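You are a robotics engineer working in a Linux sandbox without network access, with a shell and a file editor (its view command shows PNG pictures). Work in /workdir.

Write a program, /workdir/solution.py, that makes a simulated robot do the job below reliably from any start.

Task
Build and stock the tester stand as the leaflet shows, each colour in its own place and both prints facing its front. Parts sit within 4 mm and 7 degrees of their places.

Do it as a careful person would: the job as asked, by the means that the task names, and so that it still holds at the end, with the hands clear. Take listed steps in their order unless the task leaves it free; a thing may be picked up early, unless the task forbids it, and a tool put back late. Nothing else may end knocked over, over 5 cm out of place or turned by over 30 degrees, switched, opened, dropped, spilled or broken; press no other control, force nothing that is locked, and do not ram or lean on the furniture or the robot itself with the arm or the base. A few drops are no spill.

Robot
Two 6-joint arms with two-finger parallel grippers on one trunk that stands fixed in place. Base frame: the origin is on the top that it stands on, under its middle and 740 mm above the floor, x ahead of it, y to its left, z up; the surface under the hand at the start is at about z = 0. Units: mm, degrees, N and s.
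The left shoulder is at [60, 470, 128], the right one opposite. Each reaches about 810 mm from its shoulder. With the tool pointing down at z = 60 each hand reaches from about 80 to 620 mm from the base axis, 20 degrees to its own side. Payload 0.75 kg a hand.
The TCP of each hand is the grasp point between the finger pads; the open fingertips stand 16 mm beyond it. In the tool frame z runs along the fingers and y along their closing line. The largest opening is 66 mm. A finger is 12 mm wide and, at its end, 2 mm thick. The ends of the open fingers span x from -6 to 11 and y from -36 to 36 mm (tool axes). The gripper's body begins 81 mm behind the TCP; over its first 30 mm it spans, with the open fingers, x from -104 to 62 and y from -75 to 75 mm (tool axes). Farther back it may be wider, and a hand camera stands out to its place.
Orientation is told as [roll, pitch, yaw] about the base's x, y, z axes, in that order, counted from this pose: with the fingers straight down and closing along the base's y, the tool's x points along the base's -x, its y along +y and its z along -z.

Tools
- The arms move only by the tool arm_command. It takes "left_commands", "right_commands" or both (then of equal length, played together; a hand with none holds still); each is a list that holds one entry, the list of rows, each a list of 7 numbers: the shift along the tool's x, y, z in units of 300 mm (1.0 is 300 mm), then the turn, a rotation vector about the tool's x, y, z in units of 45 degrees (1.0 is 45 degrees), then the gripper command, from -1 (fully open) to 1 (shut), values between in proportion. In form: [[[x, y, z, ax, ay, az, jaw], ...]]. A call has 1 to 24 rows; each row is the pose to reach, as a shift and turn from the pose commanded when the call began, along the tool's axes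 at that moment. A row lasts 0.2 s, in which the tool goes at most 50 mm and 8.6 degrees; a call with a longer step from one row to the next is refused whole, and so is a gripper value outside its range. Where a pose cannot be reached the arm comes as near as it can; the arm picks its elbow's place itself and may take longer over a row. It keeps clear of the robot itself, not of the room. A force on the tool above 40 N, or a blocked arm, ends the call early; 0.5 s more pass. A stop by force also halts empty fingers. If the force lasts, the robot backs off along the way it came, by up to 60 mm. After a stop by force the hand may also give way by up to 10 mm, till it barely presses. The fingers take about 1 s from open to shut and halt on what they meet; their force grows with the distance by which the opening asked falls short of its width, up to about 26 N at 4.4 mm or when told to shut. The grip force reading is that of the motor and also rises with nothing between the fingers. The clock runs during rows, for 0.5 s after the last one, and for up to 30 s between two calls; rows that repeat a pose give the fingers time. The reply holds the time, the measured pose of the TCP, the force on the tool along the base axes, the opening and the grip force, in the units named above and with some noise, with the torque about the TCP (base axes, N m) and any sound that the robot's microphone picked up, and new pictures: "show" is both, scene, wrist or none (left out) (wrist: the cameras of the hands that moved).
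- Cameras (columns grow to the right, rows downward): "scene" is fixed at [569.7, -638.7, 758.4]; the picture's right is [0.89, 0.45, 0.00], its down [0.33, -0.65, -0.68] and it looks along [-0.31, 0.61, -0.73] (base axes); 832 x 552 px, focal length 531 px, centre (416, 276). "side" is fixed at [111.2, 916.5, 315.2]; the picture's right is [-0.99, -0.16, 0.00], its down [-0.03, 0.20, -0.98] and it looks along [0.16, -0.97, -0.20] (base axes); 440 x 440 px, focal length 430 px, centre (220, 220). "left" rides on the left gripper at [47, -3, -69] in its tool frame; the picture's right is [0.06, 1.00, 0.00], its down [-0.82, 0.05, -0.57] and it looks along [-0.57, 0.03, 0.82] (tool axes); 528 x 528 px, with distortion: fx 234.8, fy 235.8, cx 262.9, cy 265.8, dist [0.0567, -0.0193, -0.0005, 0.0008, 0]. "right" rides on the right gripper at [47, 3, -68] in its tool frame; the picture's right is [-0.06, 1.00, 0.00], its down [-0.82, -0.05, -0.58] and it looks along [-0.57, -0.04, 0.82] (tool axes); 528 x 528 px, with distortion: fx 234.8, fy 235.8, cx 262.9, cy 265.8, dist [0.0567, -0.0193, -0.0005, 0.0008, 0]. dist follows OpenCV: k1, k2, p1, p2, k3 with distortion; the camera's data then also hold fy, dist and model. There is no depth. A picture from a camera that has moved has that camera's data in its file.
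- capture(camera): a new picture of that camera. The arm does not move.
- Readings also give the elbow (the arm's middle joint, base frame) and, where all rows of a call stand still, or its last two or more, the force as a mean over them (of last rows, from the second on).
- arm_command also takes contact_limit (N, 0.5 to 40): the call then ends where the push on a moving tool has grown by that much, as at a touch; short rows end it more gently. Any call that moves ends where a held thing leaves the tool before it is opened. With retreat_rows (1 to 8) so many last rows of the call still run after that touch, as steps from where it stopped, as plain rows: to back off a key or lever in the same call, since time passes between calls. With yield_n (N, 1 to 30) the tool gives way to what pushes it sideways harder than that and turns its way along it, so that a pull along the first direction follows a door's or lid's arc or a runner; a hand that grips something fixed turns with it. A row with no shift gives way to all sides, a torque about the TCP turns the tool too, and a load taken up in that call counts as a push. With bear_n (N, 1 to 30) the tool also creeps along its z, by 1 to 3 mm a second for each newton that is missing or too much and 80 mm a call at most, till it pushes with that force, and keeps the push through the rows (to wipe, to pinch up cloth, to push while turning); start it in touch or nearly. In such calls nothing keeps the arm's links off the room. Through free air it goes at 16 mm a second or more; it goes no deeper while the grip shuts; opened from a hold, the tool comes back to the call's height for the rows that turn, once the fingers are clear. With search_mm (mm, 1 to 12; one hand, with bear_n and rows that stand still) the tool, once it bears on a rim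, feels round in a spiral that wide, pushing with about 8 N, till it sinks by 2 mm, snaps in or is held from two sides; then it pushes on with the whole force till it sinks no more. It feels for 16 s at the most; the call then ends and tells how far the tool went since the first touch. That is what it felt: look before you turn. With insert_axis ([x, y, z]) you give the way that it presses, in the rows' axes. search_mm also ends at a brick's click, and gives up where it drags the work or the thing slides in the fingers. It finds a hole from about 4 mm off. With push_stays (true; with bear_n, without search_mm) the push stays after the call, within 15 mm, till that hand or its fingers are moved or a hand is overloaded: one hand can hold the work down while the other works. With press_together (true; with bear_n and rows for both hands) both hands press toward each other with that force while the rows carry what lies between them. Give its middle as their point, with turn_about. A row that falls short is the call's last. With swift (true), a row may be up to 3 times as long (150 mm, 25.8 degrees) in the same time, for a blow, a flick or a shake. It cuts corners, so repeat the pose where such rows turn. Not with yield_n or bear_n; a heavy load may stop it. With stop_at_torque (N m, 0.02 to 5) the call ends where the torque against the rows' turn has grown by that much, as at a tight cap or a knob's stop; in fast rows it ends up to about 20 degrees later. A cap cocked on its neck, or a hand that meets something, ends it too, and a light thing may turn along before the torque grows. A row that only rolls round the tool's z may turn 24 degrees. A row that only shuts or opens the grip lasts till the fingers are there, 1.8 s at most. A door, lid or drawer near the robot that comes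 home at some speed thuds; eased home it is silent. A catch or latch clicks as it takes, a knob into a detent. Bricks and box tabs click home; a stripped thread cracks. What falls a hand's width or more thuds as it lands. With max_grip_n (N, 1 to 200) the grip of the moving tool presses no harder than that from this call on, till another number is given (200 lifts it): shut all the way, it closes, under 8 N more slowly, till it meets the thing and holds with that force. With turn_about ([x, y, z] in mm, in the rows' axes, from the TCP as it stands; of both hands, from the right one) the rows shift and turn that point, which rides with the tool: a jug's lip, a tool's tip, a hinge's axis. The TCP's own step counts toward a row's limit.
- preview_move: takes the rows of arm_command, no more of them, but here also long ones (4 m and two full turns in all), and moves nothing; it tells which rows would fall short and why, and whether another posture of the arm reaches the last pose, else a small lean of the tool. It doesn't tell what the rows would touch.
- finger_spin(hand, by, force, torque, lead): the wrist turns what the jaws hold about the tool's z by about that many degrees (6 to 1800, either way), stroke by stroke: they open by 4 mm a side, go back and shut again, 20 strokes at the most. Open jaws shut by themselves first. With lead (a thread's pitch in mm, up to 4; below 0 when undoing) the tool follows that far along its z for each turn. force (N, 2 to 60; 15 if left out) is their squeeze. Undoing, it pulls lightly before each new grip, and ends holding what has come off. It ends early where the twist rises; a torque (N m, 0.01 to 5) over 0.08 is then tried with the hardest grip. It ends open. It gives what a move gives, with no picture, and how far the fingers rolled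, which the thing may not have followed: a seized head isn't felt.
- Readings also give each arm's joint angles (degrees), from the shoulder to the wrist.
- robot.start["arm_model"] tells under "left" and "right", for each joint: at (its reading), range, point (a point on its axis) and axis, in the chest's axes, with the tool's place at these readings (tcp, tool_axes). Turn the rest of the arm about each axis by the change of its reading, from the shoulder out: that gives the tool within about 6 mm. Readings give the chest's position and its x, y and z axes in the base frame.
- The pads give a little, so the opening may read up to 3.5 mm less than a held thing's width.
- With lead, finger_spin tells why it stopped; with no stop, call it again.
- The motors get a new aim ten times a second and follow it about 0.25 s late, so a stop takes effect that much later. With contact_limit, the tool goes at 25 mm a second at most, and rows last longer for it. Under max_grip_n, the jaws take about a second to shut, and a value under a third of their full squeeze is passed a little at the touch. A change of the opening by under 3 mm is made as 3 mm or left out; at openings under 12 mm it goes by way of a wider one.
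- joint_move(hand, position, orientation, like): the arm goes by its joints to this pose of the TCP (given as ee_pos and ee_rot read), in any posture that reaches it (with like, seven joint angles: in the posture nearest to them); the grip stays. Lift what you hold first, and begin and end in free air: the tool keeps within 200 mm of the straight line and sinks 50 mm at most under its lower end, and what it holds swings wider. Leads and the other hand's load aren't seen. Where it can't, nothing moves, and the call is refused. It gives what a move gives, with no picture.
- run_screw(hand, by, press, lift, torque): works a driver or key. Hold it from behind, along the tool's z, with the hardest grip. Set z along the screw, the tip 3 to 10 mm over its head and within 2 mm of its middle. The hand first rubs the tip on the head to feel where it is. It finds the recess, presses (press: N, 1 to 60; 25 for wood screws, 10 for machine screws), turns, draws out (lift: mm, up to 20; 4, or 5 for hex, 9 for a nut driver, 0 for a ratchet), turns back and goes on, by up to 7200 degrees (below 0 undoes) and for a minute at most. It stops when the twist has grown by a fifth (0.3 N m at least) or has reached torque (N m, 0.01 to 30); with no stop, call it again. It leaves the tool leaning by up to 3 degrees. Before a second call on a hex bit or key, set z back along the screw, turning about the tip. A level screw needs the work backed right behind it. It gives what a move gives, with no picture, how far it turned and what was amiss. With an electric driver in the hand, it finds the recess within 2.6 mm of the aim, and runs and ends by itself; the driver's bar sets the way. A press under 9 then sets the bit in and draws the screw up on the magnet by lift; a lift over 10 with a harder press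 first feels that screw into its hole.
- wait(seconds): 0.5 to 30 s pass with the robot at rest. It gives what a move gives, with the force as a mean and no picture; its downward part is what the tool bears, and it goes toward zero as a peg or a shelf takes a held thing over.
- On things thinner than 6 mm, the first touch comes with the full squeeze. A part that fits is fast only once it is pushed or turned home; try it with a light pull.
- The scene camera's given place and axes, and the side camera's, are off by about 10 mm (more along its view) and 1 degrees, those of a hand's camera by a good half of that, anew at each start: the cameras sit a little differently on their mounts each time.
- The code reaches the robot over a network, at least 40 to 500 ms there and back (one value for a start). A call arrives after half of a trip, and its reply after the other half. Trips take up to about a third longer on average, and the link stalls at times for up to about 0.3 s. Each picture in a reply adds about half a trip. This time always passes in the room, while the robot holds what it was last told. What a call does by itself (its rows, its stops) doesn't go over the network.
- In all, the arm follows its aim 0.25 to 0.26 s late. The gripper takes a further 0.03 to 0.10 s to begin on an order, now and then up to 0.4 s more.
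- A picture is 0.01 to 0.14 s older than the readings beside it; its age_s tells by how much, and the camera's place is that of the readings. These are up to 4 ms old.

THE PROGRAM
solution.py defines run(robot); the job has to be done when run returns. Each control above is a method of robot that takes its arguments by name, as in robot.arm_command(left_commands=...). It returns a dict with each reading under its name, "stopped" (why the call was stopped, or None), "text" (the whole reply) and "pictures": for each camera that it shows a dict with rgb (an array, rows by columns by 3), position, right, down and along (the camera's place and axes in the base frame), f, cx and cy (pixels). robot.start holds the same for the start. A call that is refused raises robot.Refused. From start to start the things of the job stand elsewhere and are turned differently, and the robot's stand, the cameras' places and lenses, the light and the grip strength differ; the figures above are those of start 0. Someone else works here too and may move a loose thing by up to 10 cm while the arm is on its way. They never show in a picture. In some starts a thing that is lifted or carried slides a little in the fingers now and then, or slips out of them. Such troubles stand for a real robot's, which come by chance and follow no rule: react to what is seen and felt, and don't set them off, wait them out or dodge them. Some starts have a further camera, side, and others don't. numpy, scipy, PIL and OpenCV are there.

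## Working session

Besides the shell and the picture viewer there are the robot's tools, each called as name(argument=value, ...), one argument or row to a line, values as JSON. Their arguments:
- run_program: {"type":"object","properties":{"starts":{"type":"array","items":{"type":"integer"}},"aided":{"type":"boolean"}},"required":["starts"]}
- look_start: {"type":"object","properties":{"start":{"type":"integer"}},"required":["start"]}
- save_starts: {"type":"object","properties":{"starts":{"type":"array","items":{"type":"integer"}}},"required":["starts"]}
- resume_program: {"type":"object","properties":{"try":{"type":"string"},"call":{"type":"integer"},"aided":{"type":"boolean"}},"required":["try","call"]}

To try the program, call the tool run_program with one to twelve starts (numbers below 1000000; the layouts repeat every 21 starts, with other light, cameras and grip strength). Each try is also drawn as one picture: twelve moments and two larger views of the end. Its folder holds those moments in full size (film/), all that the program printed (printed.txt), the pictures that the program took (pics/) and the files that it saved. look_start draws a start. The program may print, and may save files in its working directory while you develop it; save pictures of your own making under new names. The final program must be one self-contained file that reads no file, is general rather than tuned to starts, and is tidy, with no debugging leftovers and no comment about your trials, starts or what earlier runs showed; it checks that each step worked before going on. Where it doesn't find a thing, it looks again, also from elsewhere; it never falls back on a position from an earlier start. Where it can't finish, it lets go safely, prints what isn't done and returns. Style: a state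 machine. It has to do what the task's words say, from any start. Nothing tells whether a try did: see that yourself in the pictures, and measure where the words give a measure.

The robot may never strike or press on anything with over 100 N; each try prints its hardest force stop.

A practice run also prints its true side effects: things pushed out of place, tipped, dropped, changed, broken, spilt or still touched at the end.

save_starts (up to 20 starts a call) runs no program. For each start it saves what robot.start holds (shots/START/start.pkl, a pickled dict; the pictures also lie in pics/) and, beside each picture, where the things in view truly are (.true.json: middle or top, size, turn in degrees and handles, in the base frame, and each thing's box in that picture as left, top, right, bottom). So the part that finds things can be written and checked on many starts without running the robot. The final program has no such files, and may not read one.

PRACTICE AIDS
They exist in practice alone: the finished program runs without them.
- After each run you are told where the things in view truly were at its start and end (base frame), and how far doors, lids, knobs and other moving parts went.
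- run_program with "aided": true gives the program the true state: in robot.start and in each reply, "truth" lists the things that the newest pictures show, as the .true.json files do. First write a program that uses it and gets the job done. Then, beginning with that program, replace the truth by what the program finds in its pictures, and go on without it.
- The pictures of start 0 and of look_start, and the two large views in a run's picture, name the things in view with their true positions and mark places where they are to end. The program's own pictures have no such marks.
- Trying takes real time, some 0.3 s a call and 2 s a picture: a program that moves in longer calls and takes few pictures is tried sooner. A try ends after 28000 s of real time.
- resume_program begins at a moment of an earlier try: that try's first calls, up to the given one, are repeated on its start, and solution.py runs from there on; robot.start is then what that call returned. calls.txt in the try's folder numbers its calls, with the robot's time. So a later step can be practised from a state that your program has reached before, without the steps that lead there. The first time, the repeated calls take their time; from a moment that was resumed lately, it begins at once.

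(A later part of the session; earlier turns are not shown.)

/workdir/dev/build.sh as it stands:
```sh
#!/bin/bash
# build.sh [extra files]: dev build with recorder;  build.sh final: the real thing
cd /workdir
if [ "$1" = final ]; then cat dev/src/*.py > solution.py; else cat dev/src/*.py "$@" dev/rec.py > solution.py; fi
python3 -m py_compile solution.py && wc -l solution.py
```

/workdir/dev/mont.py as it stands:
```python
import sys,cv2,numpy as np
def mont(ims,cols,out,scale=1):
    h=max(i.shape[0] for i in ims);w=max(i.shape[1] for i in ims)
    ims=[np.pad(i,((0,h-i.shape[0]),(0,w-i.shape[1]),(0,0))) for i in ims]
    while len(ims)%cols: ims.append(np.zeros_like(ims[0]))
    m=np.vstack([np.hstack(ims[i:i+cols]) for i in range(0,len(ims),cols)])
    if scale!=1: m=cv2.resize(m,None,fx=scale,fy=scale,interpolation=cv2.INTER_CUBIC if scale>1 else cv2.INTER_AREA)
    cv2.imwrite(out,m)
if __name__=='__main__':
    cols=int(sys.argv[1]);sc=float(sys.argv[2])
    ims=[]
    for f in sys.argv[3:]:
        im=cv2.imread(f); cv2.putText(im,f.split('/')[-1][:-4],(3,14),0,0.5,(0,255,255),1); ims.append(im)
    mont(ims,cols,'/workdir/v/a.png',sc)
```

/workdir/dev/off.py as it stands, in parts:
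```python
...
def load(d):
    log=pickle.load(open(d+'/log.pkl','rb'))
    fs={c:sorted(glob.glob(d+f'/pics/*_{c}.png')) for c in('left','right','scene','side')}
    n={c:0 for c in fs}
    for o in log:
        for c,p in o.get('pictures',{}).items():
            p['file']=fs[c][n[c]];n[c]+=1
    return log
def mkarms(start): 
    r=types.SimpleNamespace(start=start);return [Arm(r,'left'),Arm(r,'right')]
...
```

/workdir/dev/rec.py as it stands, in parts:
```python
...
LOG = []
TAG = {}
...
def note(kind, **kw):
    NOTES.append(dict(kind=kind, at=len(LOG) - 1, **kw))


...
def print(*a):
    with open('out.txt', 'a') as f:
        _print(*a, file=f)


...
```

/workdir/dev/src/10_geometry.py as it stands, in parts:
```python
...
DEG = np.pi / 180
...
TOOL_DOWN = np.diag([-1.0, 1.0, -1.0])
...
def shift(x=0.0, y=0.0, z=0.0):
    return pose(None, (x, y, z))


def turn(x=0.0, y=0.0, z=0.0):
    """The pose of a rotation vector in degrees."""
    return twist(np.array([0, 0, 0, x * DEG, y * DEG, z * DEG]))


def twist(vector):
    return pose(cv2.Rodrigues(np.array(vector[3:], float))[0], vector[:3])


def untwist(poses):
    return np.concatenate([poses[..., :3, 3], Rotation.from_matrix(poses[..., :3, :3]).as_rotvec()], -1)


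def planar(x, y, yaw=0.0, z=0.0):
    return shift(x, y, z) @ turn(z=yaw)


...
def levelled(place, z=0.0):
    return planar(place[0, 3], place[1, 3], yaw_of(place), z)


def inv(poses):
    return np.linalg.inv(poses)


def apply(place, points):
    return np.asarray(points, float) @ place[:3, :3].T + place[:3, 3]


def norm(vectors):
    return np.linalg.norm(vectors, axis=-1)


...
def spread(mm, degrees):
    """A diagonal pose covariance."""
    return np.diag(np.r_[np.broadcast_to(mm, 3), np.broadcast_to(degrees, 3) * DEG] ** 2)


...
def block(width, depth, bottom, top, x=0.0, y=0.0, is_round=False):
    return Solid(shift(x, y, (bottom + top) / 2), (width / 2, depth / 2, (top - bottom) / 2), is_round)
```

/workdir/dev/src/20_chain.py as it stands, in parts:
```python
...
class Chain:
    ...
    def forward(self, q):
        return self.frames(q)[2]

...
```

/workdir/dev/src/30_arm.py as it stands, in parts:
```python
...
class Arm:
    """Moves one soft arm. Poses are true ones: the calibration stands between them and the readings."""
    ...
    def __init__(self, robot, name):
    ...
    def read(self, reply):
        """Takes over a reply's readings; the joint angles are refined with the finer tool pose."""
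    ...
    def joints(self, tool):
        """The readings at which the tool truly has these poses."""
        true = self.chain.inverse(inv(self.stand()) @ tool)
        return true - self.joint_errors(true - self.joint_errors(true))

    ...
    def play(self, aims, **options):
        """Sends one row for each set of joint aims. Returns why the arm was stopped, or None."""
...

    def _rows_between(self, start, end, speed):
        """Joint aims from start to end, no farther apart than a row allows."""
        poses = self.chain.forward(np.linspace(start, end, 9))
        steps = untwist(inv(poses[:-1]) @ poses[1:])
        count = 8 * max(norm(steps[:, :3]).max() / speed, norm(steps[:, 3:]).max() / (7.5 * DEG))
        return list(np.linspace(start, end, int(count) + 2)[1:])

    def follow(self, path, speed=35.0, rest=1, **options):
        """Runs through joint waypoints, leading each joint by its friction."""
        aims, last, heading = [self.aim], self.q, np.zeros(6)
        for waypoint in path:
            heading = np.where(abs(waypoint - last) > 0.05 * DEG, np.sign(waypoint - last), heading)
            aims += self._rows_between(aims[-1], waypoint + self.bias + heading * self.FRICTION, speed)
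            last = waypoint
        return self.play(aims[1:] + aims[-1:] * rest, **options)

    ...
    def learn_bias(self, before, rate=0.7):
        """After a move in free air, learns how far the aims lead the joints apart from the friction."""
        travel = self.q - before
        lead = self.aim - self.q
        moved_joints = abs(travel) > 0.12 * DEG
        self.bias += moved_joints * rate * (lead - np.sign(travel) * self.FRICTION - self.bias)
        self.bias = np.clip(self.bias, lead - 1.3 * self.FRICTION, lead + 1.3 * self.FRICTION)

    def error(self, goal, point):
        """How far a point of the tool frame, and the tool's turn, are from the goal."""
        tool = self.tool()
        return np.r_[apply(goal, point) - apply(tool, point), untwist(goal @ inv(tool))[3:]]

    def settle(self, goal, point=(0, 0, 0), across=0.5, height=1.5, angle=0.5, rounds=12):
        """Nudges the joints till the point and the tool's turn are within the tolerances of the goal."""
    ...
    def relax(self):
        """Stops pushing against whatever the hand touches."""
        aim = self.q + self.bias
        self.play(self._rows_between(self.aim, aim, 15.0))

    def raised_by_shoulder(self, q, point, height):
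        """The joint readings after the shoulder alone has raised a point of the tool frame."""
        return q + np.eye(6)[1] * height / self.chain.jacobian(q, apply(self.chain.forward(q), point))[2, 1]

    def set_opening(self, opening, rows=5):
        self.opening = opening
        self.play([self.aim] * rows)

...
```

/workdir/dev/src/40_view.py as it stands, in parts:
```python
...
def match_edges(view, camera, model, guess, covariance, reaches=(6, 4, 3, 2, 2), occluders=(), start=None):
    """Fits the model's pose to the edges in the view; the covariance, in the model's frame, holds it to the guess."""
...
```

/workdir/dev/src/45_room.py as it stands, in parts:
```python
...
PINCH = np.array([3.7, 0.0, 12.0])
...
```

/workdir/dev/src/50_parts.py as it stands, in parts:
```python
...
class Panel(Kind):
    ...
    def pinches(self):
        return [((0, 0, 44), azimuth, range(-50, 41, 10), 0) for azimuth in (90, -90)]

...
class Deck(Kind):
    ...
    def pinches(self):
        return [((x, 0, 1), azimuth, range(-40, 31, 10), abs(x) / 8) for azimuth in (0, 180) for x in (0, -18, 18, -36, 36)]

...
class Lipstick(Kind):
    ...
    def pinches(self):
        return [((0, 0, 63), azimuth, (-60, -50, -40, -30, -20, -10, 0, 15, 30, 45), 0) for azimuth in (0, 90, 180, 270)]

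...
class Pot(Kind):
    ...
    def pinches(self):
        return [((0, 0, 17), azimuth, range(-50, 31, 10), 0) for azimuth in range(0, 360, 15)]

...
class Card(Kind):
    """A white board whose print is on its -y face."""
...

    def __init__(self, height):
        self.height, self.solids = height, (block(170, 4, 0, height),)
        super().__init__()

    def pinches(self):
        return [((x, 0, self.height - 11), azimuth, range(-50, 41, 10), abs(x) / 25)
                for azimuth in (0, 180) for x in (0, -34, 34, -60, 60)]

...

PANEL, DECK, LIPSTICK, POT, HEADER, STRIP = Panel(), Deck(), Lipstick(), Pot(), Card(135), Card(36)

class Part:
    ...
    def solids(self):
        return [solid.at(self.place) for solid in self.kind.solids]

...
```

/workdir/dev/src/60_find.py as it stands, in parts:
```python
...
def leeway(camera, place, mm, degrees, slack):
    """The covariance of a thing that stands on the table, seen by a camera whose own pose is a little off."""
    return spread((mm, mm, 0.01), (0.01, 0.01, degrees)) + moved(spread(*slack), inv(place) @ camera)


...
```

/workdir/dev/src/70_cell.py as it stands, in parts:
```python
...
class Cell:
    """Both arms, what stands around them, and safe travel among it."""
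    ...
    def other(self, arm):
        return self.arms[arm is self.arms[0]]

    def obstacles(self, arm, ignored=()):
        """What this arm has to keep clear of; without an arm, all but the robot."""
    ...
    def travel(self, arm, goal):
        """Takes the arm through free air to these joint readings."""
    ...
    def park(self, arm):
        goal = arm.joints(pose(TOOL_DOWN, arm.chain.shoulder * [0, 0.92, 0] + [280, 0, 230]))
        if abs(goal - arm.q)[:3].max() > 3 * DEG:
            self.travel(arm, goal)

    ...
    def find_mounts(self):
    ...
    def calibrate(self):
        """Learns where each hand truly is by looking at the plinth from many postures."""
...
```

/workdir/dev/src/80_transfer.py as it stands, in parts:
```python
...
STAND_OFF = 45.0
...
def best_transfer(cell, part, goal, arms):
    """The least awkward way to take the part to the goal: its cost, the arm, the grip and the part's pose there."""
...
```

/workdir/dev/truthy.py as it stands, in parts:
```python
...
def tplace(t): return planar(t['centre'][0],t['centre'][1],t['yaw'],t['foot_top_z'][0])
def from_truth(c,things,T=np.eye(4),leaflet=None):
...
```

```bash
cd /workdir && cat > /tmp/a.py <<'E'
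exec(open('/workdir/dev/off.py').read())
log=load('runs/013_start4')
for i in (150,151,152): 
    print(log[i]['text'][:1500]); print('---')
E
python3 /tmp/a.py 2>&1 | head -80; cat runs/016_start13/out.txt
```

```text
t: 338.6
left_ee_pos: [276.9, 442.0, 231.4]
left_ee_rot: [2.7, -0.8, -0.3]
left_contact_force: [1.0, -0.2, 0.5]
left_mean force: [0.28, 0.19, 0.02]
left_ft_torque: [-0.03, -0.01, -0.04]
left_finger_gap: 13.9
left_finger_force: 0.1
left_joint angles: [9.9, -26.9, 0.0, 115.2, -2.8, 91.3, 9.5]
left_elbow: [-20.9, 484.0, 423.1]
right_ee_pos: [140.3, 19.0, 109.1]
right_ee_rot: [6.1, -10.7, 79.4]
right_contact_force: [0.7, 0.1, -4.0]
right_mean force: [0.08, 1.0, -3.92]
right_ft_torque: [0.07, -0.1, -0.02]
right_finger_gap: 55.0
right_finger_force: 32.4
right_joint angles: [78.1, 22.4, 0.0, 82.8, 7.1, 64.5, -4.4]
right_elbow: [95.0, -304.0, 383.1]
right joints allow a turn about the tool's z of: [180.0, -170.0]
chest position: [-0.1, 0.0, 128.1]
chest axes: [[1.0, 0.0, 0.0], [0.0, 1.0, 0.0], [0.0, 0.0, 1.0]]
---
t: 340.2
left_ee_pos: [276.9, 442.0, 231.4]
left_ee_rot: [2.7, -0.8, -0.3]
left_contact_force: [0.7, 0.2, 0.4]
left_ft_torque: [-0.02, -0.01, -0.03]
left_finger_gap: 13.9
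left_finger_force: 0.1
left_joint angles: [9.9, -26.9, 0.0, 115.2, -2.8, 91.3, 9.5]
left_elbow: [-20.9, 484.0, 423.1]
right_ee_pos: [140.6, 24.4, 105.8]
right_ee_rot: [6.4, -11.9, 78.9]
right_contact_force: [0.0, 0.2, 1.8]
right_ft_torque: [-0.12, -0.02, 0.03]
right_finger_gap: 55.0
right_finger_force: 33.1
right_joint angles: [78.1, 22.8, 0.0, 83.0, 7.4, 62.7, -4.2]
right_elbow: [94.8, -302.9, 382.1]
right joints allow a turn about the tool's z of: [180.0, -170.0]
chest position: [-0.1, 0.0, 128.1]
chest axes: [[1.0, 0.0, 0.0], [0.0, 1.0, 0.0], [0.0, 0.0, 1.0]]
---
t: 341.3
left_ee_pos: [276.9, 442.0, 231.4]
left_ee_rot: [2.7, -0.8, -0.3]
left_contact_force: [-0.2, -1.1, -0.8]
left_ft_torque: [0.01, 0.0, -0.01]
left_finger_gap: 13.9
left_finger_force: 0.1
left_joint angles: [9.9, -26.9, 0.0, 115.2, -2.8, 91.3, 9.5]
left_elbow: [-20.9, 484.0, 423.1]
right_ee_pos: [141.2, 21.6, 101.7]
right_ee_rot: [6.1, -11.4, 78.6]
right_contact_force: [0.0, 2.6, 0.7]
right_ft_torque: [0.0, 0.03, 0.0]
right_finger_gap: 55.0
right_finger_force: 32.4
right_joint angles: [78.1, 22.8, 0.0, 83.6, 7.0, 62.4, -3.8]
right_elbow: [95.1, -302.0, 380.9]
right joints allow a turn about the tool's z of: [180.0, -170.0]
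chest position: [-0.1, 0.0, 128.1]
chest axes: [[1.0, 0.0, 0.0], [0.0, 1.0, 0.0], [0.0, 0.0, 1.0]]
---
t: 163.3
left_ee_pos: [320.2, 237.5, 223.0]
left_ee_rot: [5.6, -0.2, 0.3]
left_contact_force: [0.0, -0.1, -3.4]
left_ft_torque: [-0.16, -0.09, -0.02]
left_finger_gap: 65.9
left_finger_force: 0.1
left_joint angles: [44.1, 0.4, 0.0, 90.6, -4.1, 92.7, 44.3]
left_elbow: [103.8, 426.9, 428.1]
right_ee_pos: [275.7, -431.5, 229.8]
right_ee_rot: [0.7, -0.4, -0.2]
right_contact_force: [0.5, -0.3, -0.4]
right_ft_torque: [0.03, 0.02, 0.0]
right_finger_gap: 65.9
right_finger_force: 0.1
right_joint angles: [9.5, -26.9, 0.0, 115.5, 0.6, 90.9, 9.6]
right_elbow: [-20.9, -483.9, 423.2]
chest position: [-0.0, 0.0, 128.0]
chest axes: [[1.0, 0.0, 0.0], [0.0, 1.0, 0.0], [0.0, 0.0, 1.0]]
```

```bash
cd /workdir && cat > /tmp/a.py <<'E'
exec(open('/workdir/dev/off.py').read())
log=load('runs/013_start4');arms=mkarms(log[0])
prev={}
for i,o in enumerate(log[1:],1):
    if o['call']!='arm_command': continue
    n='left' if 'left_commands' in o['args'] else 'right';a=arms[n=='right']
    rows=np.array(o['args'][n+'_commands'][0]);q0=a.q;a.read(o)
    still=abs(rows[:,:6]).max()<1e-7
    if still and 'show' in o['args'] and i%2==0 and i<120:
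        p=prev[n]
        print(i,n[0],o['tag'][:5],len(p),'laststep %.1f'%(norm(p[-2,:3]-p[-3,:3])*300 if len(p)>2 else 0),((a.q-q0)/DEG).round(2), 'dt %.1f'%(log[i-1]['t']-log[i-2]['t']))
    prev[n]=rows
E
python3 /tmp/a.py
```

```text
26 r cal 8 laststep 6.0 [ 0.02 -0.01  0.02 -0.01  0.01 -0.03] dt 2.3
28 r cal 9 laststep 5.5 [ 0.01  0.01 -0.06 -0.09  0.03 -0.01] dt 4.7
30 r cal 11 laststep 1.2 [-0.01 -0.1   0.08 -0.    0.   -0.  ] dt 4.9
32 r cal 20 laststep 27.8 [ 0.   -0.   -0.01  0.   -0.    0.01] dt 8.5
34 r cal 9 laststep 14.6 [ 0.01 -0.02  0.01 -0.04  0.    0.01] dt 8.8
36 r cal 17 laststep 10.2 [-0.   -0.05  0.05  0.01 -0.01 -0.  ] dt 6.3
38 r cal 7 laststep 18.0 [-0.    0.    0.02 -0.01  0.04 -0.  ] dt 4.2
40 r cal 14 laststep 6.7 [ 0.    0.05 -0.47 -0.04  0.03 -0.03] dt 5.8
44 l pre s 2 laststep 0.0 [ 0.    0.01  0.02 -0.03  0.02  0.11] dt 1.1
56 l over  3 laststep 19.0 [ 0.   -0.05  0.13 -0.   -0.09 -0.  ] dt 1.3
76 l seate 8 laststep 3.7 [ 0.01  0.01  0.    0.   -0.01  0.  ] dt 2.4
80 l done  8 laststep 7.3 [-0.    0.   -0.01 -0.   -0.01 -0.  ] dt 2.3
86 l pre s 2 laststep 0.0 [-0.   -0.02  0.01 -0.    0.01 -0.  ] dt 1.1
94 l lift  5 laststep 6.1 [ 0.04 -0.01 -0.06 -0.    0.07 -0.03] dt 1.7
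96 l over  8 laststep 32.6 [-0.02 -0.01  0.07  0.01 -0.04  0.03] dt 4.8
118 r pre l 2 laststep 0.0 [-0.01  0.   -0.01 -0.   -0.   -0.  ] dt 1.2
```

```bash
cd /workdir && python3 - <<'E'
import re
p='dev/src/30_arm.py';s=open(p).read()
s=s.replace('''    def _rows_between(self''','''    def take_control(self):
        """Tells the arm its present pose outright, so that the aims of later rows are known exactly."""
        tool = self.chain.forward(self.q)
        orientation = Rotation.from_matrix(tool[:3, :3] @ TOOL_DOWN).as_euler("xyz", degrees=True)
        self.aim = self.q.copy()
        self.read(self.robot.joint_move(hand=self.name, position=tool[:3, 3].tolist(), orientation=orientation.tolist()))

    def _rows_between(self''',1)
s=s.replace("def follow(self, path, speed=35.0, rest=1, **options):","def follow(self, path, speed=35.0, rest=3, **options):")
open(p,'w').write(s)
p='dev/src/50_parts.py';s=open(p).read()
s=s.replace("return [((x, 0, 1), azimuth","return [((x, 0, -5), azimuth")
s=s.replace("return [((0, 0, 63), azimuth, (-60, -50, -40, -30, -20, -10, 0, 15, 30, 45), 0) for azimuth in (0, 90, 180, 270)]",
"return [((0, 0, z), azimuth, (-60, -50, -40, -30, -20, -10, 0, 15, 30, 45), cost)\n                for azimuth in (0, 90, 180, 270) for z, cost in ((59, 0), (63, 3))]")
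s=s.replace("return [((0, 0, 44), azimuth","return [((0, 0, 40), azimuth")
s=s.replace("return [((0, 0, 17), azimuth","return [((0, 0, 15), azimuth")
s=s.replace("self.height - 11)","self.height - self.bite)").replace("def __init__(self, height):\n        self.height, self.solids = height, (block(170, 4, 0, height),)","def __init__(self, height, bite):\n        self.height, self.bite, self.solids = height, bite, (block(170, 4, 0, height),)").replace("Card(135), Card(36)","Card(135, 20), Card(36, 12)")
open(p,'w').write(s)
E
cat dev/t_plan.py; time python3 dev/t_plan.py
```

```text
from off import *
exec(open('dev/truthy.py').read())
def things(n):
    return [t for f in glob.glob(f'shots/{n}/pics/*.true.json') for t in json.load(open(f))['things']]
def cell_of(n):
    st=pickle.load(open(f'shots/{n}/start.pkl','rb'));c=Cell(types.SimpleNamespace(start=st))
    from_truth(c,things(n),leaflet=LF.get(n));return c
LF={}
for d in glob.glob('runs/0*_start*/log.pkl'):
    n=int(d.split('start')[1].split('/')[0])%21
    for o in pickle.load(open(d,'rb')):
        for t in o.get('truth',[]):
            if t['name']=='leaflet': LF[n]=t
if __name__=='__main__':
  for n in range(21):
    c=cell_of(n);out=[];t0=time.time()
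    for p in c.parts:
        cost,arm,grip,goal=best_transfer(c,p,c.plinth@p.seat,c.arms)
        if arm is None or np.isinf(cost): out.append(p.name[:3]+':XXXX')
        else: out.append('%s:%s%.0f/%d'%(p.name[:3],arm.name[0].upper(),cost,round(np.arctan2(-grip[2,0],-grip[2,2])/DEG)))
        p.place=c.plinth@p.seat
    print(n,'leaflet' in c.fixtures,*out,round(time.time()-t0,1))
0 True sid:L0/0 sid:L0/0 lip:R4/20 bei:R2/20 pin:L1/10 ora:L4/20 red:R9/20 pur:L6/30 bro:L5/30 gre:XXXX yel:XXXX blu:L2/20 hea:L0/0 fro:L2/0 4.5
1 True sid:L0/0 sid:L0/0 lip:R1/10 bei:R1/10 pin:R5/20 ora:R5/20 red:L0/0 pur:R6/30 bro:L1/10 gre:R0/0 yel:R0/0 blu:R0/0 hea:L0/0 fro:L2/0 5.2
2 False sid:L0/0 sid:L1/10 lip:R1/10 bei:L1/10 pin:L0/0 ora:L0/0 red:L0/0 pur:R1/10 bro:R0/0 gre:R4/30 yel:R1/10 blu:R0/0 hea:L0/0 fro:L2/0 3.8
3 False sid:L0/0 sid:L4/40 lip:R1/10 bei:R1/10 pin:R4/20 ora:R4/20 red:L1/10 pur:L4/30 bro:L3/20 gre:R0/0 yel:R0/0 blu:R0/0 hea:L0/0 fro:L2/10 3.4
4 True sid:L0/0 sid:L0/0 lip:R0/0 bei:R0/0 pin:R0/0 ora:L0/0 red:R0/0 pur:R1/10 bro:R1/10 gre:R0/0 yel:R0/0 blu:R0/0 hea:L1/10 fro:L2/0 3.4
5 True sid:L0/0 sid:XXXX lip:R0/0 bei:R1/10 pin:R0/0 ora:R0/0 red:R0/0 pur:R0/0 bro:R0/0 gre:R0/0 yel:R0/0 blu:R0/0 hea:L2/20 fro:L2/0 3.0
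6 False sid:L0/0 sid:XXXX lip:R0/0 bei:R2/20 pin:R0/0 ora:R0/0 red:R0/0 pur:R0/0 bro:R0/0 gre:R0/0 yel:R0/0 blu:R0/0 hea:L2/20 fro:L2/0 3.6
7 True sid:L2/20 sid:L0/0 lip:R0/0 bei:R0/0 pin:R0/0 ora:R0/0 red:R0/0 pur:R0/0 bro:R1/10 gre:R0/0 yel:R0/0 blu:R6/10 hea:L0/0 fro:L2/0 4.2
8 True sid:L0/0 sid:L4/30 lip:R1/20 bei:R0/0 pin:R0/0 ora:R1/10 red:R2/10 pur:R3/20 bro:R4/20 gre:R0/0 yel:R0/0 blu:R0/0 hea:L0/0 fro:L4/10 4.1
9 True sid:L1/20 sid:L0/0 lip:R0/10 bei:R0/0 pin:R1/10 ora:R2/10 red:L0/0 pur:R5/30 bro:R6/30 gre:R0/0 yel:R0/0 blu:R0/0 hea:L0/0 fro:L2/0 5.8
10 False sid:L0/0 sid:L1/10 lip:R1/10 bei:R7/40 pin:L5/30 ora:L2/20 red:R2/10 pur:R1/10 bro:R0/0 gre:R4/30 yel:R0/0 blu:R0/0 hea:L0/0 fro:L2/0 5.0
11 True sid:L0/0 sid:L0/0 lip:L12/40 bei:R2/20 pin:R9/20 ora:L1/10 red:L0/0 pur:R12/30 bro:L10/40 gre:R0/0 yel:R0/0 blu:R1/10 hea:L0/0 fro:L2/0 5.4
12 True sid:L0/0 sid:L0/0 lip:R0/0 bei:R0/0 pin:R0/0 ora:R1/0 red:L0/0 pur:R2/20 bro:L1/10 gre:R2/20 yel:R0/0 blu:R0/0 hea:L0/0 fro:L2/0 6.5
13 True sid:L0/0 sid:L5/40 lip:R0/10 bei:R3/20 pin:R2/20 ora:R1/10 red:R0/0 pur:R3/-15 bro:R0/0 gre:R1/10 yel:R0/0 blu:R0/0 hea:L0/10 fro:L2/0 3.9
14 True sid:L0/0 sid:L0/0 lip:R1/10 bei:R2/20 pin:L0/0 ora:L1/0 red:L0/0 pur:L0/0 bro:R8/10 gre:L0/0 yel:XXXX blu:R8/10 hea:L0/0 fro:L2/0 5.5
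15 True sid:L0/0 sid:XXXX lip:R3/10 bei:R0/0 pin:R0/0 ora:R0/0 red:L0/0 pur:R0/0 bro:R0/0 gre:R0/0 yel:R0/0 blu:R0/0 hea:L0/0 fro:L2/0 6.8
16 False sid:L0/0 sid:L6/40 lip:R0/0 bei:R2/20 pin:R1/10 ora:R1/0 red:R0/0 pur:R0/0 bro:R1/0 gre:R0/0 yel:R0/0 blu:R0/0 hea:L0/10 fro:L2/0 5.4
17 True sid:L0/0 sid:L1/20 lip:R0/10 bei:R4/30 pin:R2/20 ora:R2/10 red:R1/10 pur:R0/0 bro:R0/0 gre:R3/20 yel:R0/0 blu:R0/0 hea:L0/0 fro:L2/0 5.3
18 False sid:L0/0 sid:L1/20 lip:R0/10 bei:L1/0 pin:R3/20 ora:L0/0 red:R1/10 pur:R2/20 bro:L1/10 gre:R3/20 yel:R0/0 blu:R0/0 hea:L0/0 fro:L2/0 4.5
19 False sid:L0/0 sid:L0/0 lip:R0/0 bei:R0/0 pin:L0/0 ora:L0/0 red:L1/10 pur:L1/10 bro:R4/30 gre:L0/0 yel:R1/0 blu:XXXX hea:L0/0 fro:L2/0 5.8
20 False sid:L2/20 sid:XXXX lip:R0/10 bei:R5/30 pin:L0/0 ora:L0/0 red:R1/10 pur:R0/0 bro:R0/0 gre:R2/20 yel:R0/0 blu:R0/0 hea:L1/20 fro:L2/0 5.0
real	1m42.545s
user	1m41.385s
sys	0m0.813s
```

```bash
cd /workdir && cat > dev/exp10.py <<'E'
def now(arm,part,T):
    ts=[t for t in arm.reply.get('truth',[]) if t['name']==part.name]
    if not ts: return None
    return min(ts,key=lambda t:norm(apply(T,t['centre'])-apply(part.place,(0,0,part.kind.solids[0].half[2]))))
def tru(arm,part,T):
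    t=now(arm,part,T)
    return t and (t['centre'],t['yaw'],t['tilt'],t['foot_top_z'])
def tw(T): return untwist(T)/np.repeat([1,DEG],3)
_lb=Arm.learn_bias
def lb(self,before,rate=.7):
    note('lead',arm=self.name,before=before,q=self.q,aim=self.aim,bias=self.bias.copy(),held=self.held is not None,load=self.chain.load(self.q))
    _lb(self,before,rate)
Arm.learn_bias=lb
def sink(arm,held,top,goal,k):
    point=inv(held)[:3,3]
    left=lambda:(inv(goal)@arm.tool()@inv(held))[2,3]
    aim=arm.q+arm.bias+np.clip(arm.aim-arm.q-arm.bias,-.3*arm.FRICTION,.3*arm.FRICTION)
    aim[1]=arm.raised_by_shoulder(arm.q,point,max(k.depth-6.5,0)-left())[1]+arm.bias[1]+arm.FRICTION[1]
    arm.play(list(np.linspace(arm.aim,aim,6)[1:])+[aim])
    out=[];stuck=0;asked=k.depth-6.5
    half=max(k.solids[0].half[:2])
    while True:
        r=left();e=tw(inv(goal)@arm.tool()@inv(held));out.append('%.1f(%d|%.1f,%.1f)'%(r,stuck,e[0],e[1]))
        if r<1.0 or stuck>=4: break
        stuck=stuck+1 if r>asked+3 else 0
        asked=max(r-9,-3.5)
        share=np.clip((r-5)/(k.depth-5),0,1)
        base=shift(z=asked)@goal@twist(share*untwist(inv(goal)@top))
        if stuck:
            a=.5+.5*stuck;b=min(a/half/DEG,1.5) if k is not POT else 0
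            offs=[planar(a*np.cos(t),a*np.sin(t),b*np.sin(1.5*t)) for t in np.arange(1,7)*np.pi/3+stuck]+[np.eye(4)]
            st=arm.follow(arm.joints(np.array([base@o@held for o in offs])),rest=1)
        else: st=arm.glide(base@held,5,rest=1)
        if st: out.append('STOP');break
    print(' sink',*out,tw(inv(goal)@arm.tool()@inv(held)))
    return left()
def glide(arm,goal):
    before=arm.q
    if arm.glide(goal): print('STOPPED');return
    arm.learn_bias(before)
def watch(arm,T,c,seen):
    for t in arm.reply.get('truth',[]):
        if t['name'] in seen and t['name']!='side panel' and not (arm.held and arm.held.name==t['name']):
            u=seen[t['name']]
            if norm(np.array(u['centre'])-t['centre'])>6 or abs(u['tilt']-t['tilt'])>5:
                print('  CHANGE',TAG['tag'],len(LOG),t['name'],u['centre'],u['yaw'],'->',t['centre'],t['yaw'],t['tilt'],'tcp',arm.tool()[:3,3].round())
                for p in c.parts:
                    if p.name==t['name'] and p is not TAG.get('part') and t['tilt']<5: p.place=T@tplace(t)
        seen[t['name']]=t
def run(robot):
    c=Cell(robot);L,R=c.arms
    for a in c.arms: a.take_control()
    c.find_mounts();TAG['tag']='cal';c.calibrate()
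    note('cal',cals=[a.calibration for a in c.arms],mounts=[a.rough_mount for a in c.arms],plinth=c.plinth)
    things=[t for o in LOG for t in o.get('truth',[])]
    T=c.plinth@inv(tplace([t for t in things if t['name']=='tester plinth'][0]));note('T',T=T)
    from_truth(c,things,T);seated=[];seen={t['name']:t for t in things}
    def look(arm):
        v=arm.look();watch(arm,T,c,seen);return v
    for part in c.parts:
      k=part.kind;TAG['part']=part
      for attempt in range(4):
        cost,arm,grip,goal=best_transfer(c,part,c.plinth@part.seat,c.arms)
        if not np.isfinite(cost): print(part.name,'no way');break
        print('==',part.name,arm.name,round(cost,1),'tilt',round(np.arctan2(-grip[2,0],-grip[2,2])/DEG),apply(grip,PINCH).round(),'call',len(LOG))
        c.park(c.other(arm))
        arm.opening=k.width+2*k.margin
        TAG['tag']='pre '+part.name
        c.travel(arm,arm.joints(part.place@grip@shift(z=-STAND_OFF-10)))
        gone=False
        for back in (STAND_OFF+10,{PANEL:36}.get(k,26),0):
            if back<40: glide(arm,part.place@grip@shift(z=-back));ok=arm.settle(part.place@grip@shift(z=-back),PINCH,1.2,2,1,5)
            v=look(arm)
            m=match_edges(v,v.camera,part.edges,part.place,leeway(v.camera,part.place,*((3,3) if back>40 else (1,1)),(.5,.2)),(10,7,5,3,2,2) if back>40 else (5,3,2,2),c.obstacles(arm,(part,)))
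            print(' pre',tw(inv(part.place)@m.place),round(m.support,2),m.count)
            t=now(arm,part,T)
            note('pre',name=part.name,guess=part.place,fit=m.place,grip=grip,back=back,truth=t,arm=arm.name)
            if not t or norm((T@tplace(t))[:2,3]-part.place[:2,3])>8:
                if not t: glide(arm,arm.tool()@shift(z=-90));look(arm);t=now(arm,part,T)
                print(' MOVED',t and t['centre']);gone=True
                if t: part.place=T@tplace(t)
                break
            if m.support>.6 and back and (k is not PANEL or norm(tw(inv(part.place)@m.place)[:2])<1.5): part.place=levelled(m.place,part.place[2,3])
        if gone: glide(arm,arm.tool()@shift(z=-50));continue
        g=part.place@grip
        arm.set_opening(0,7)
        err=tw(inv(g@shift(*PINCH))@arm.tool()@shift(*PINCH))
        print(' shut gap',arm.gap,ok,err)
        grip=grip0=grip@shift(*PINCH)@shift(err[0],0,err[2])@turn(y=err[4])@shift(*-PINCH)
        arm.held,arm.grip=part,grip
        TAG['tag']='lift '+part.name
        arm.glide(shift(z=k.lift+4)@arm.tool())
        def hand(what):
            v=look(arm);part.place=arm.tool()@inv(grip0)
            t=now(arm,part,T);mid=(0,0,sum(t['foot_top_z'])/2-t['foot_top_z'][0]) if t else 0
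            d=(apply(T,t['centre'])-apply(part.place,mid)) if t else np.zeros(3)
            note(what,name=part.name,grip=grip0,plinth=c.plinth,goal=goal,truth=t,off=d,arm=arm.name)
            print(' hand',what,'gap',arm.gap,t and (t['tilt'],d.round(1)))
            if 3<-d[2]<25 and abs(-d[2]-(arm.grip[2,3]-grip0[2,3]))>2.5: arm.grip=shift(z=-d[2])@grip0;print('  SLID')
            return v
        def lost():
            if arm.gap>k.width-4: return False
            print('LOST',tru(arm,part,T));arm.held=None;TAG['tag']='lost'
            return True
        hand('lift')
        if not lost():
          TAG['tag']='over '+part.name
          rel=inv(c.plinth)@goal
          c.travel(arm,arm.joints(shift(z=k.depth+24)@goal@arm.grip))
          r=99
          for tries in range(3):
            for stage in range(2):
              v=hand('over' if stage==0 else 'hover')
              if lost(): break
              grip=arm.grip;point=inv(grip)[:3,3];part.place=arm.tool()@inv(grip)
              occ=[s for p in c.parts for s in p.solids()]
              pm=match_edges(v,v.camera,plinth_edges,c.plinth,leeway(v.camera,c.plinth,2,.5,(1,.3)),(8,5,3,2,2),occ)
              print(' target',tw(inv(goal)@pm.place@rel),round(pm.support,2),pm.count)
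              goal=pm.place@rel;top=goal
              if k is LIPSTICK:
                d=c.parts[2];dm=match_edges(v,v.camera,d.edges,pm.place@d.seat,spread((1.5,1,.5),(.5,.3,.5)),(6,4,3,2,2),[s for p in c.parts if p is not d for s in p.solids()])
                top=dm.place@inv(d.seat)@rel;print(' deck',tw(inv(goal)@top),round(dm.support,2),dm.count)
              entry=shift(z=k.depth-1)@top@grip
              hover=arm.tool(arm.raised_by_shoulder(arm.joints(entry),point,6))
              if stage==0: glide(arm,shift(z=8)@hover);glide(arm,hover)
              n=len(LOG);ok=arm.settle(hover,point,(1.5,.7)[stage],2,(.8,.45)[stage],8)
              TAG['tag']='hover '+part.name
            if arm.held is None: break
            print(' hover',ok,len(LOG)-n,arm.error(hover,point)/np.repeat([1,DEG],3))
            r=sink(arm,grip,top,goal,k)
            TAG['tag']='seated '+part.name;hand('seated');r=(inv(goal)@arm.tool()@inv(arm.grip))[2,3]
            if r<3 or lost(): break
            arm.relax();arm.glide(shift(z=k.depth+16)@top@arm.grip)
          else: print('FAILED');return
        if arm.held is None:
            glide(arm,shift(z=40)@arm.tool());arm.set_opening(66);look(arm)
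            t=now(arm,part,T);print(' lies',t)
            if t and t['tilt']<5: part.place=T@tplace(t);continue
            if t: part.place=T@planar(*t['centre'][:2],0,-60)
            if k in(PANEL,DECK): return
            break
        arm.relax()
        arm.set_opening(k.width+2*k.slack,6);arm.held=None;part.place=goal;seen.pop(part.name,0)
        arm.glide(arm.tool()@shift(z=-STAND_OFF))
        TAG['tag']='done '+part.name;v=look(arm)
        seated.append((part,rel))
        pm=match_edges(v,v.camera,plinth_edges,c.plinth,leeway(v.camera,c.plinth,2,.5,(1,.3)),(8,5,3,2,2),[s for p in c.parts for s in p.solids()])
        if pm.support>.8 and pm.count>80: c.plinth=levelled(pm.place)
        for p,r in seated: p.place=c.plinth@r
        t=now(arm,part,T);tp=[t for t in arm.reply['truth'] if t['name']=='tester plinth']
        note('done',name=part.name,place=part.place,plinth=c.plinth,truth=t,arm=arm.name)
        print(' done',t and tp and (apply(inv(tplace(tp[0])),tplace(t)[:3,3])-part.seat[:3,3],t['yaw']-tp[0]['yaw'],t['tilt']),tp and (tp[0]['centre'],tp[0]['yaw']))
        break
      else: return
      if not np.isfinite(cost) and k in(PANEL,DECK): return
    c.park(L);c.park(R)
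E
dev/build.sh dev/truthy.py dev/exp10.py
```

```text
1431 solution.py
```

run_program(
  starts=[4,12,17,1],
  aided=true,
)

```text
start 4: the program ran to its end; ended at 1176 s after 580 calls; force stops 0; side effects: tester strip is still touched; picture: runs/017_start4/film.png
truly, at the start (base frame, mm): tester plinth middle [161.0, 20.0, 11.0], turned 82.0 degrees; side panel middle [216.0, 340.0, 38.0], turned -90.0 degrees; side panel middle [216.0, 260.0, 38.0], turned -90.0 degrees; header card middle [381.0, 300.0, 72.0], turned -90.0 degrees; front strip middle [306.0, 300.0, 22.0], turned -90.0 degrees; lipstick deck middle [375.0, -210.0, 17.0], turned -88.0 degrees; beige lipstick middle [488.0, -399.0, 37.0], turned 58.0 degrees; pink lipstick middle [160.0, -195.0, 37.0], turned -90.0 degrees; orange lipstick middle [299.0, 32.0, 37.0], turned 29.0 degrees; red lipstick middle [178.0, -241.0, 37.0], turned -101.0 degrees; purple lipstick middle [159.0, -337.0, 37.0], turned 145.0 degrees; brown lipstick middle [300.0, -149.0, 37.0], turned 28.0 degrees; green balm pot middle [58.0, -190.0, 14.0], turned 25.0 degrees; yellow balm pot middle [317.0, -405.0, 14.0], turned -136.0 degrees; blue balm pot middle [280.0, -258.0, 14.0], turned 106.0 degrees; leaflet middle [574.0, 24.0, 133.0], turned -87.0 degrees
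truly, at the end (base frame, mm): tester plinth middle [163.0, 21.0, 11.0], turned 83.0 degrees; side panel middle [131.0, -80.0, 40.0], turned 83.0 degrees; side panel middle [159.0, 126.0, 40.0], turned -97.0 degrees; header card middle [99.0, 29.0, 74.0], turned 83.0 degrees; front strip middle [229.0, 13.0, 58.0], turned 82.0 degrees; lipstick deck middle [146.0, 23.0, 65.0], turned 82.0 degrees; beige lipstick middle [135.0, -53.0, 54.0], turned 172.0 degrees; pink lipstick middle [140.0, -23.0, 54.0], turned -8.0 degrees; orange lipstick middle [144.0, 7.0, 54.0], turned 82.0 degrees; red lipstick middle [147.0, 39.0, 54.0], turned -8.0 degrees; purple lipstick middle [152.0, 70.0, 54.0], turned -98.0 degrees; brown lipstick middle [155.0, 99.0, 54.0], turned 82.0 degrees; green balm pot middle [191.0, -51.0, 30.0], turned -129.0 degrees; yellow balm pot middle [200.0, 16.0, 30.0], turned -71.0 degrees; blue balm pot middle [209.0, 84.0, 30.0], turned -53.0 degrees; wooden rest middle [375.0, -210.0, 7.0], turned -88.0 degrees
calls 581 pictures 151 cpu 92 t 1175.6

start 12: the program ran to its end; ended at 458 s after 204 calls; force stops 0; side effects: tester deck is still touched; picture: runs/017_start12/film.png
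truly, at the start (base frame, mm): tester plinth middle [257.0, 34.0, 11.0], turned 14.0 degrees; side panel middle [266.0, 340.0, 38.0], turned -90.0 degrees; side panel middle [266.0, 260.0, 38.0], turned -90.0 degrees; header card middle [431.0, 300.0, 72.0], turned -90.0 degrees; front strip middle [356.0, 300.0, 22.0], turned -90.0 degrees; lipstick deck middle [466.0, -207.0, 17.0], turned -90.0 degrees; beige lipstick middle [510.0, -375.0, 37.0], turned 20.0 degrees; pink lipstick middle [366.0, -156.0, 37.0], turned -55.0 degrees; orange lipstick middle [249.0, -198.0, 37.0], turned 44.0 degrees; red lipstick middle [336.0, 190.0, 37.0], turned 150.0 degrees; purple lipstick middle [293.0, -231.0, 37.0], turned 50.0 degrees; brown lipstick middle [139.0, -116.0, 37.0], turned 44.0 degrees; green balm pot middle [473.0, 15.0, 14.0], turned 57.0 degrees; yellow balm pot middle [108.0, -240.0, 14.0], turned -72.0 degrees; blue balm pot middle [308.0, -378.0, 14.0], turned 137.0 degrees; wooden rest middle [466.0, -207.0, 7.0], turned -90.0 degrees
truly, at the end (base frame, mm): tester plinth middle [257.0, 38.0, 11.0], turned 14.0 degrees; side panel middle [151.0, 33.0, 48.0], turned 14.0 degrees; side panel middle [353.0, 80.0, 47.0], turned 14.0 degrees; header card middle [431.0, 300.0, 72.0], turned -90.0 degrees; front strip middle [356.0, 300.0, 22.0], turned -90.0 degrees; lipstick deck middle [245.0, 54.0, 92.0], turned 14.0 degrees; beige lipstick middle [510.0, -375.0, 37.0], turned 20.0 degrees; pink lipstick middle [366.0, -156.0, 37.0], turned -55.0 degrees; orange lipstick middle [249.0, -198.0, 37.0], turned 44.0 degrees; red lipstick middle [336.0, 190.0, 37.0], turned 150.0 degrees; purple lipstick middle [293.0, -231.0, 37.0], turned 50.0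 degrees; brown lipstick middle [139.0, -116.0, 37.0], turned 44.0 degrees; green balm pot middle [473.0, 15.0, 14.0], turned 57.0 degrees; yellow balm pot middle [108.0, -240.0, 14.0], turned -72.0 degrees; blue balm pot middle [308.0, -378.0, 14.0], turned 137.0 degrees; round overcap middle [256.0, 577.0, 15.0], turned -90.0 degrees
calls 205 pictures 57 cpu 58 t 458.1

start 17: the program ran to its end; ended at 1247 s after 507 calls; force stops 0; side effects: none; picture: runs/017_start17/film.png
truly, at the start (base frame, mm): tester plinth middle [292.0, 41.0, 11.0], turned -92.0 degrees; side panel middle [266.0, 340.0, 38.0], turned -90.0 degrees; side panel middle [266.0, 260.0, 38.0], turned -90.0 degrees; header card middle [431.0, 300.0, 72.0], turned -90.0 degrees; front strip middle [356.0, 300.0, 22.0], turned -90.0 degrees; lipstick deck middle [460.0, -141.0, 17.0], turned -95.0 degrees; beige lipstick middle [388.0, -257.0, 37.0], turned -119.0 degrees; pink lipstick middle [434.0, -316.0, 37.0], turned -148.0 degrees; orange lipstick middle [277.0, -285.0, 37.0], turned 58.0 degrees; red lipstick middle [362.0, -192.0, 37.0], turned -91.0 degrees; purple lipstick middle [108.0, -96.0, 37.0], turned 150.0 degrees; brown lipstick middle [106.0, -52.0, 37.0], turned 118.0 degrees; green balm pot middle [120.0, -288.0, 14.0], turned -41.0 degrees; yellow balm pot middle [291.0, -166.0, 14.0], turned 42.0 degrees; blue balm pot middle [260.0, -349.0, 14.0], turned 34.0 degrees; leaflet middle [621.0, 41.0, 133.0], turned -91.0 degrees
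truly, at the end (base frame, mm): tester plinth middle [292.0, 43.0, 11.0], turned -93.0 degrees; side panel middle [315.0, 146.0, 40.0], turned -93.0 degrees; side panel middle [305.0, -61.0, 40.0], turned 87.0 degrees; header card middle [356.0, 41.0, 74.0], turned -93.0 degrees; front strip middle [224.0, 46.0, 30.0], turned -93.0 degrees; lipstick deck middle [310.0, 43.0, 65.0], turned 87.0 degrees; beige lipstick middle [314.0, 120.0, 54.0], turned 87.0 degrees; pink lipstick middle [312.0, 89.0, 54.0], turned -93.0 degrees; orange lipstick middle [311.0, 58.0, 54.0], turned 177.0 degrees; red lipstick middle [309.0, 27.0, 54.0], turned 87.0 degrees; purple lipstick middle [307.0, -4.0, 54.0], turned 177.0 degrees; brown lipstick middle [307.0, -34.0, 54.0], turned -93.0 degrees; green balm pot middle [258.0, 114.0, 30.0], turned 28.0 degrees; yellow balm pot middle [255.0, 46.0, 30.0], turned 88.0 degrees; blue balm pot middle [251.0, -23.0, 30.0], turned 87.0 degrees; round overcap middle [256.0, 577.0, 15.0], turned -90.0 degrees
calls 508 pictures 140 cpu 108 t 1246.5

start 1: the program ran to its end; ended at 938 s after 467 calls; force stops 0; side effects: tester strip is still touched; picture: runs/017_start1/film.png
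truly, at the start (base frame, mm): tester plinth middle [275.0, 40.0, 11.0], turned -13.0 degrees; side panel middle [166.0, 340.0, 38.0], turned -90.0 degrees; side panel middle [166.0, 260.0, 38.0], turned -90.0 degrees; header card middle [331.0, 300.0, 72.0], turned -90.0 degrees; front strip middle [256.0, 300.0, 22.0], turned -90.0 degrees; lipstick deck middle [361.0, -197.0, 17.0], turned -89.0 degrees; beige lipstick middle [188.0, -279.0, 37.0], turned 98.0 degrees; pink lipstick middle [278.0, -224.0, 37.0], turned -51.0 degrees; orange lipstick middle [227.0, -307.0, 37.0], turned 58.0 degrees; red lipstick middle [103.0, 58.0, 37.0], turned 70.0 degrees; purple lipstick middle [71.0, -131.0, 37.0], turned -102.0 degrees; brown lipstick middle [162.0, -88.0, 37.0], turned 88.0 degrees; green balm pot middle [454.0, -348.0, 14.0], turned 123.0 degrees; yellow balm pot middle [141.0, -186.0, 14.0], turned -1.0 degrees; blue balm pot middle [309.0, -386.0, 14.0], turned -37.0 degrees; leaflet middle [538.0, -24.0, 133.0], turned -89.0 degrees
truly, at the end (base frame, mm): tester plinth middle [275.0, 40.0, 11.0], turned -12.0 degrees; side panel middle [177.0, 80.0, 40.0], turned 168.0 degrees; side panel middle [380.0, 35.0, 40.0], turned -12.0 degrees; header card middle [289.0, 103.0, 74.0], turned -12.0 degrees; front strip middle [260.0, -26.0, 55.0], turned -12.0 degrees; lipstick deck middle [279.0, 58.0, 65.0], turned -13.0 degrees; beige lipstick middle [203.0, 75.0, 54.0], turned -103.0 degrees; pink lipstick middle [233.0, 68.0, 54.0], turned -12.0 degrees; orange lipstick middle [264.0, 62.0, 54.0], turned -13.0 degrees; red lipstick middle [293.0, 54.0, 54.0], turned 77.0 degrees; purple lipstick middle [324.0, 48.0, 54.0], turned 78.0 degrees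; brown lipstick middle [355.0, 40.0, 54.0], turned 167.0 degrees; green balm pot middle [201.0, 18.0, 30.0], turned 78.0 degrees; yellow balm pot middle [267.0, 4.0, 30.0], turned -12.0 degrees; blue balm pot middle [334.0, -11.0, 30.0], turned 107.0 degrees; wooden rest middle [361.0, -197.0, 7.0], turned -89.0 degrees
calls 468 pictures 139 cpu 91 t 937.6
```

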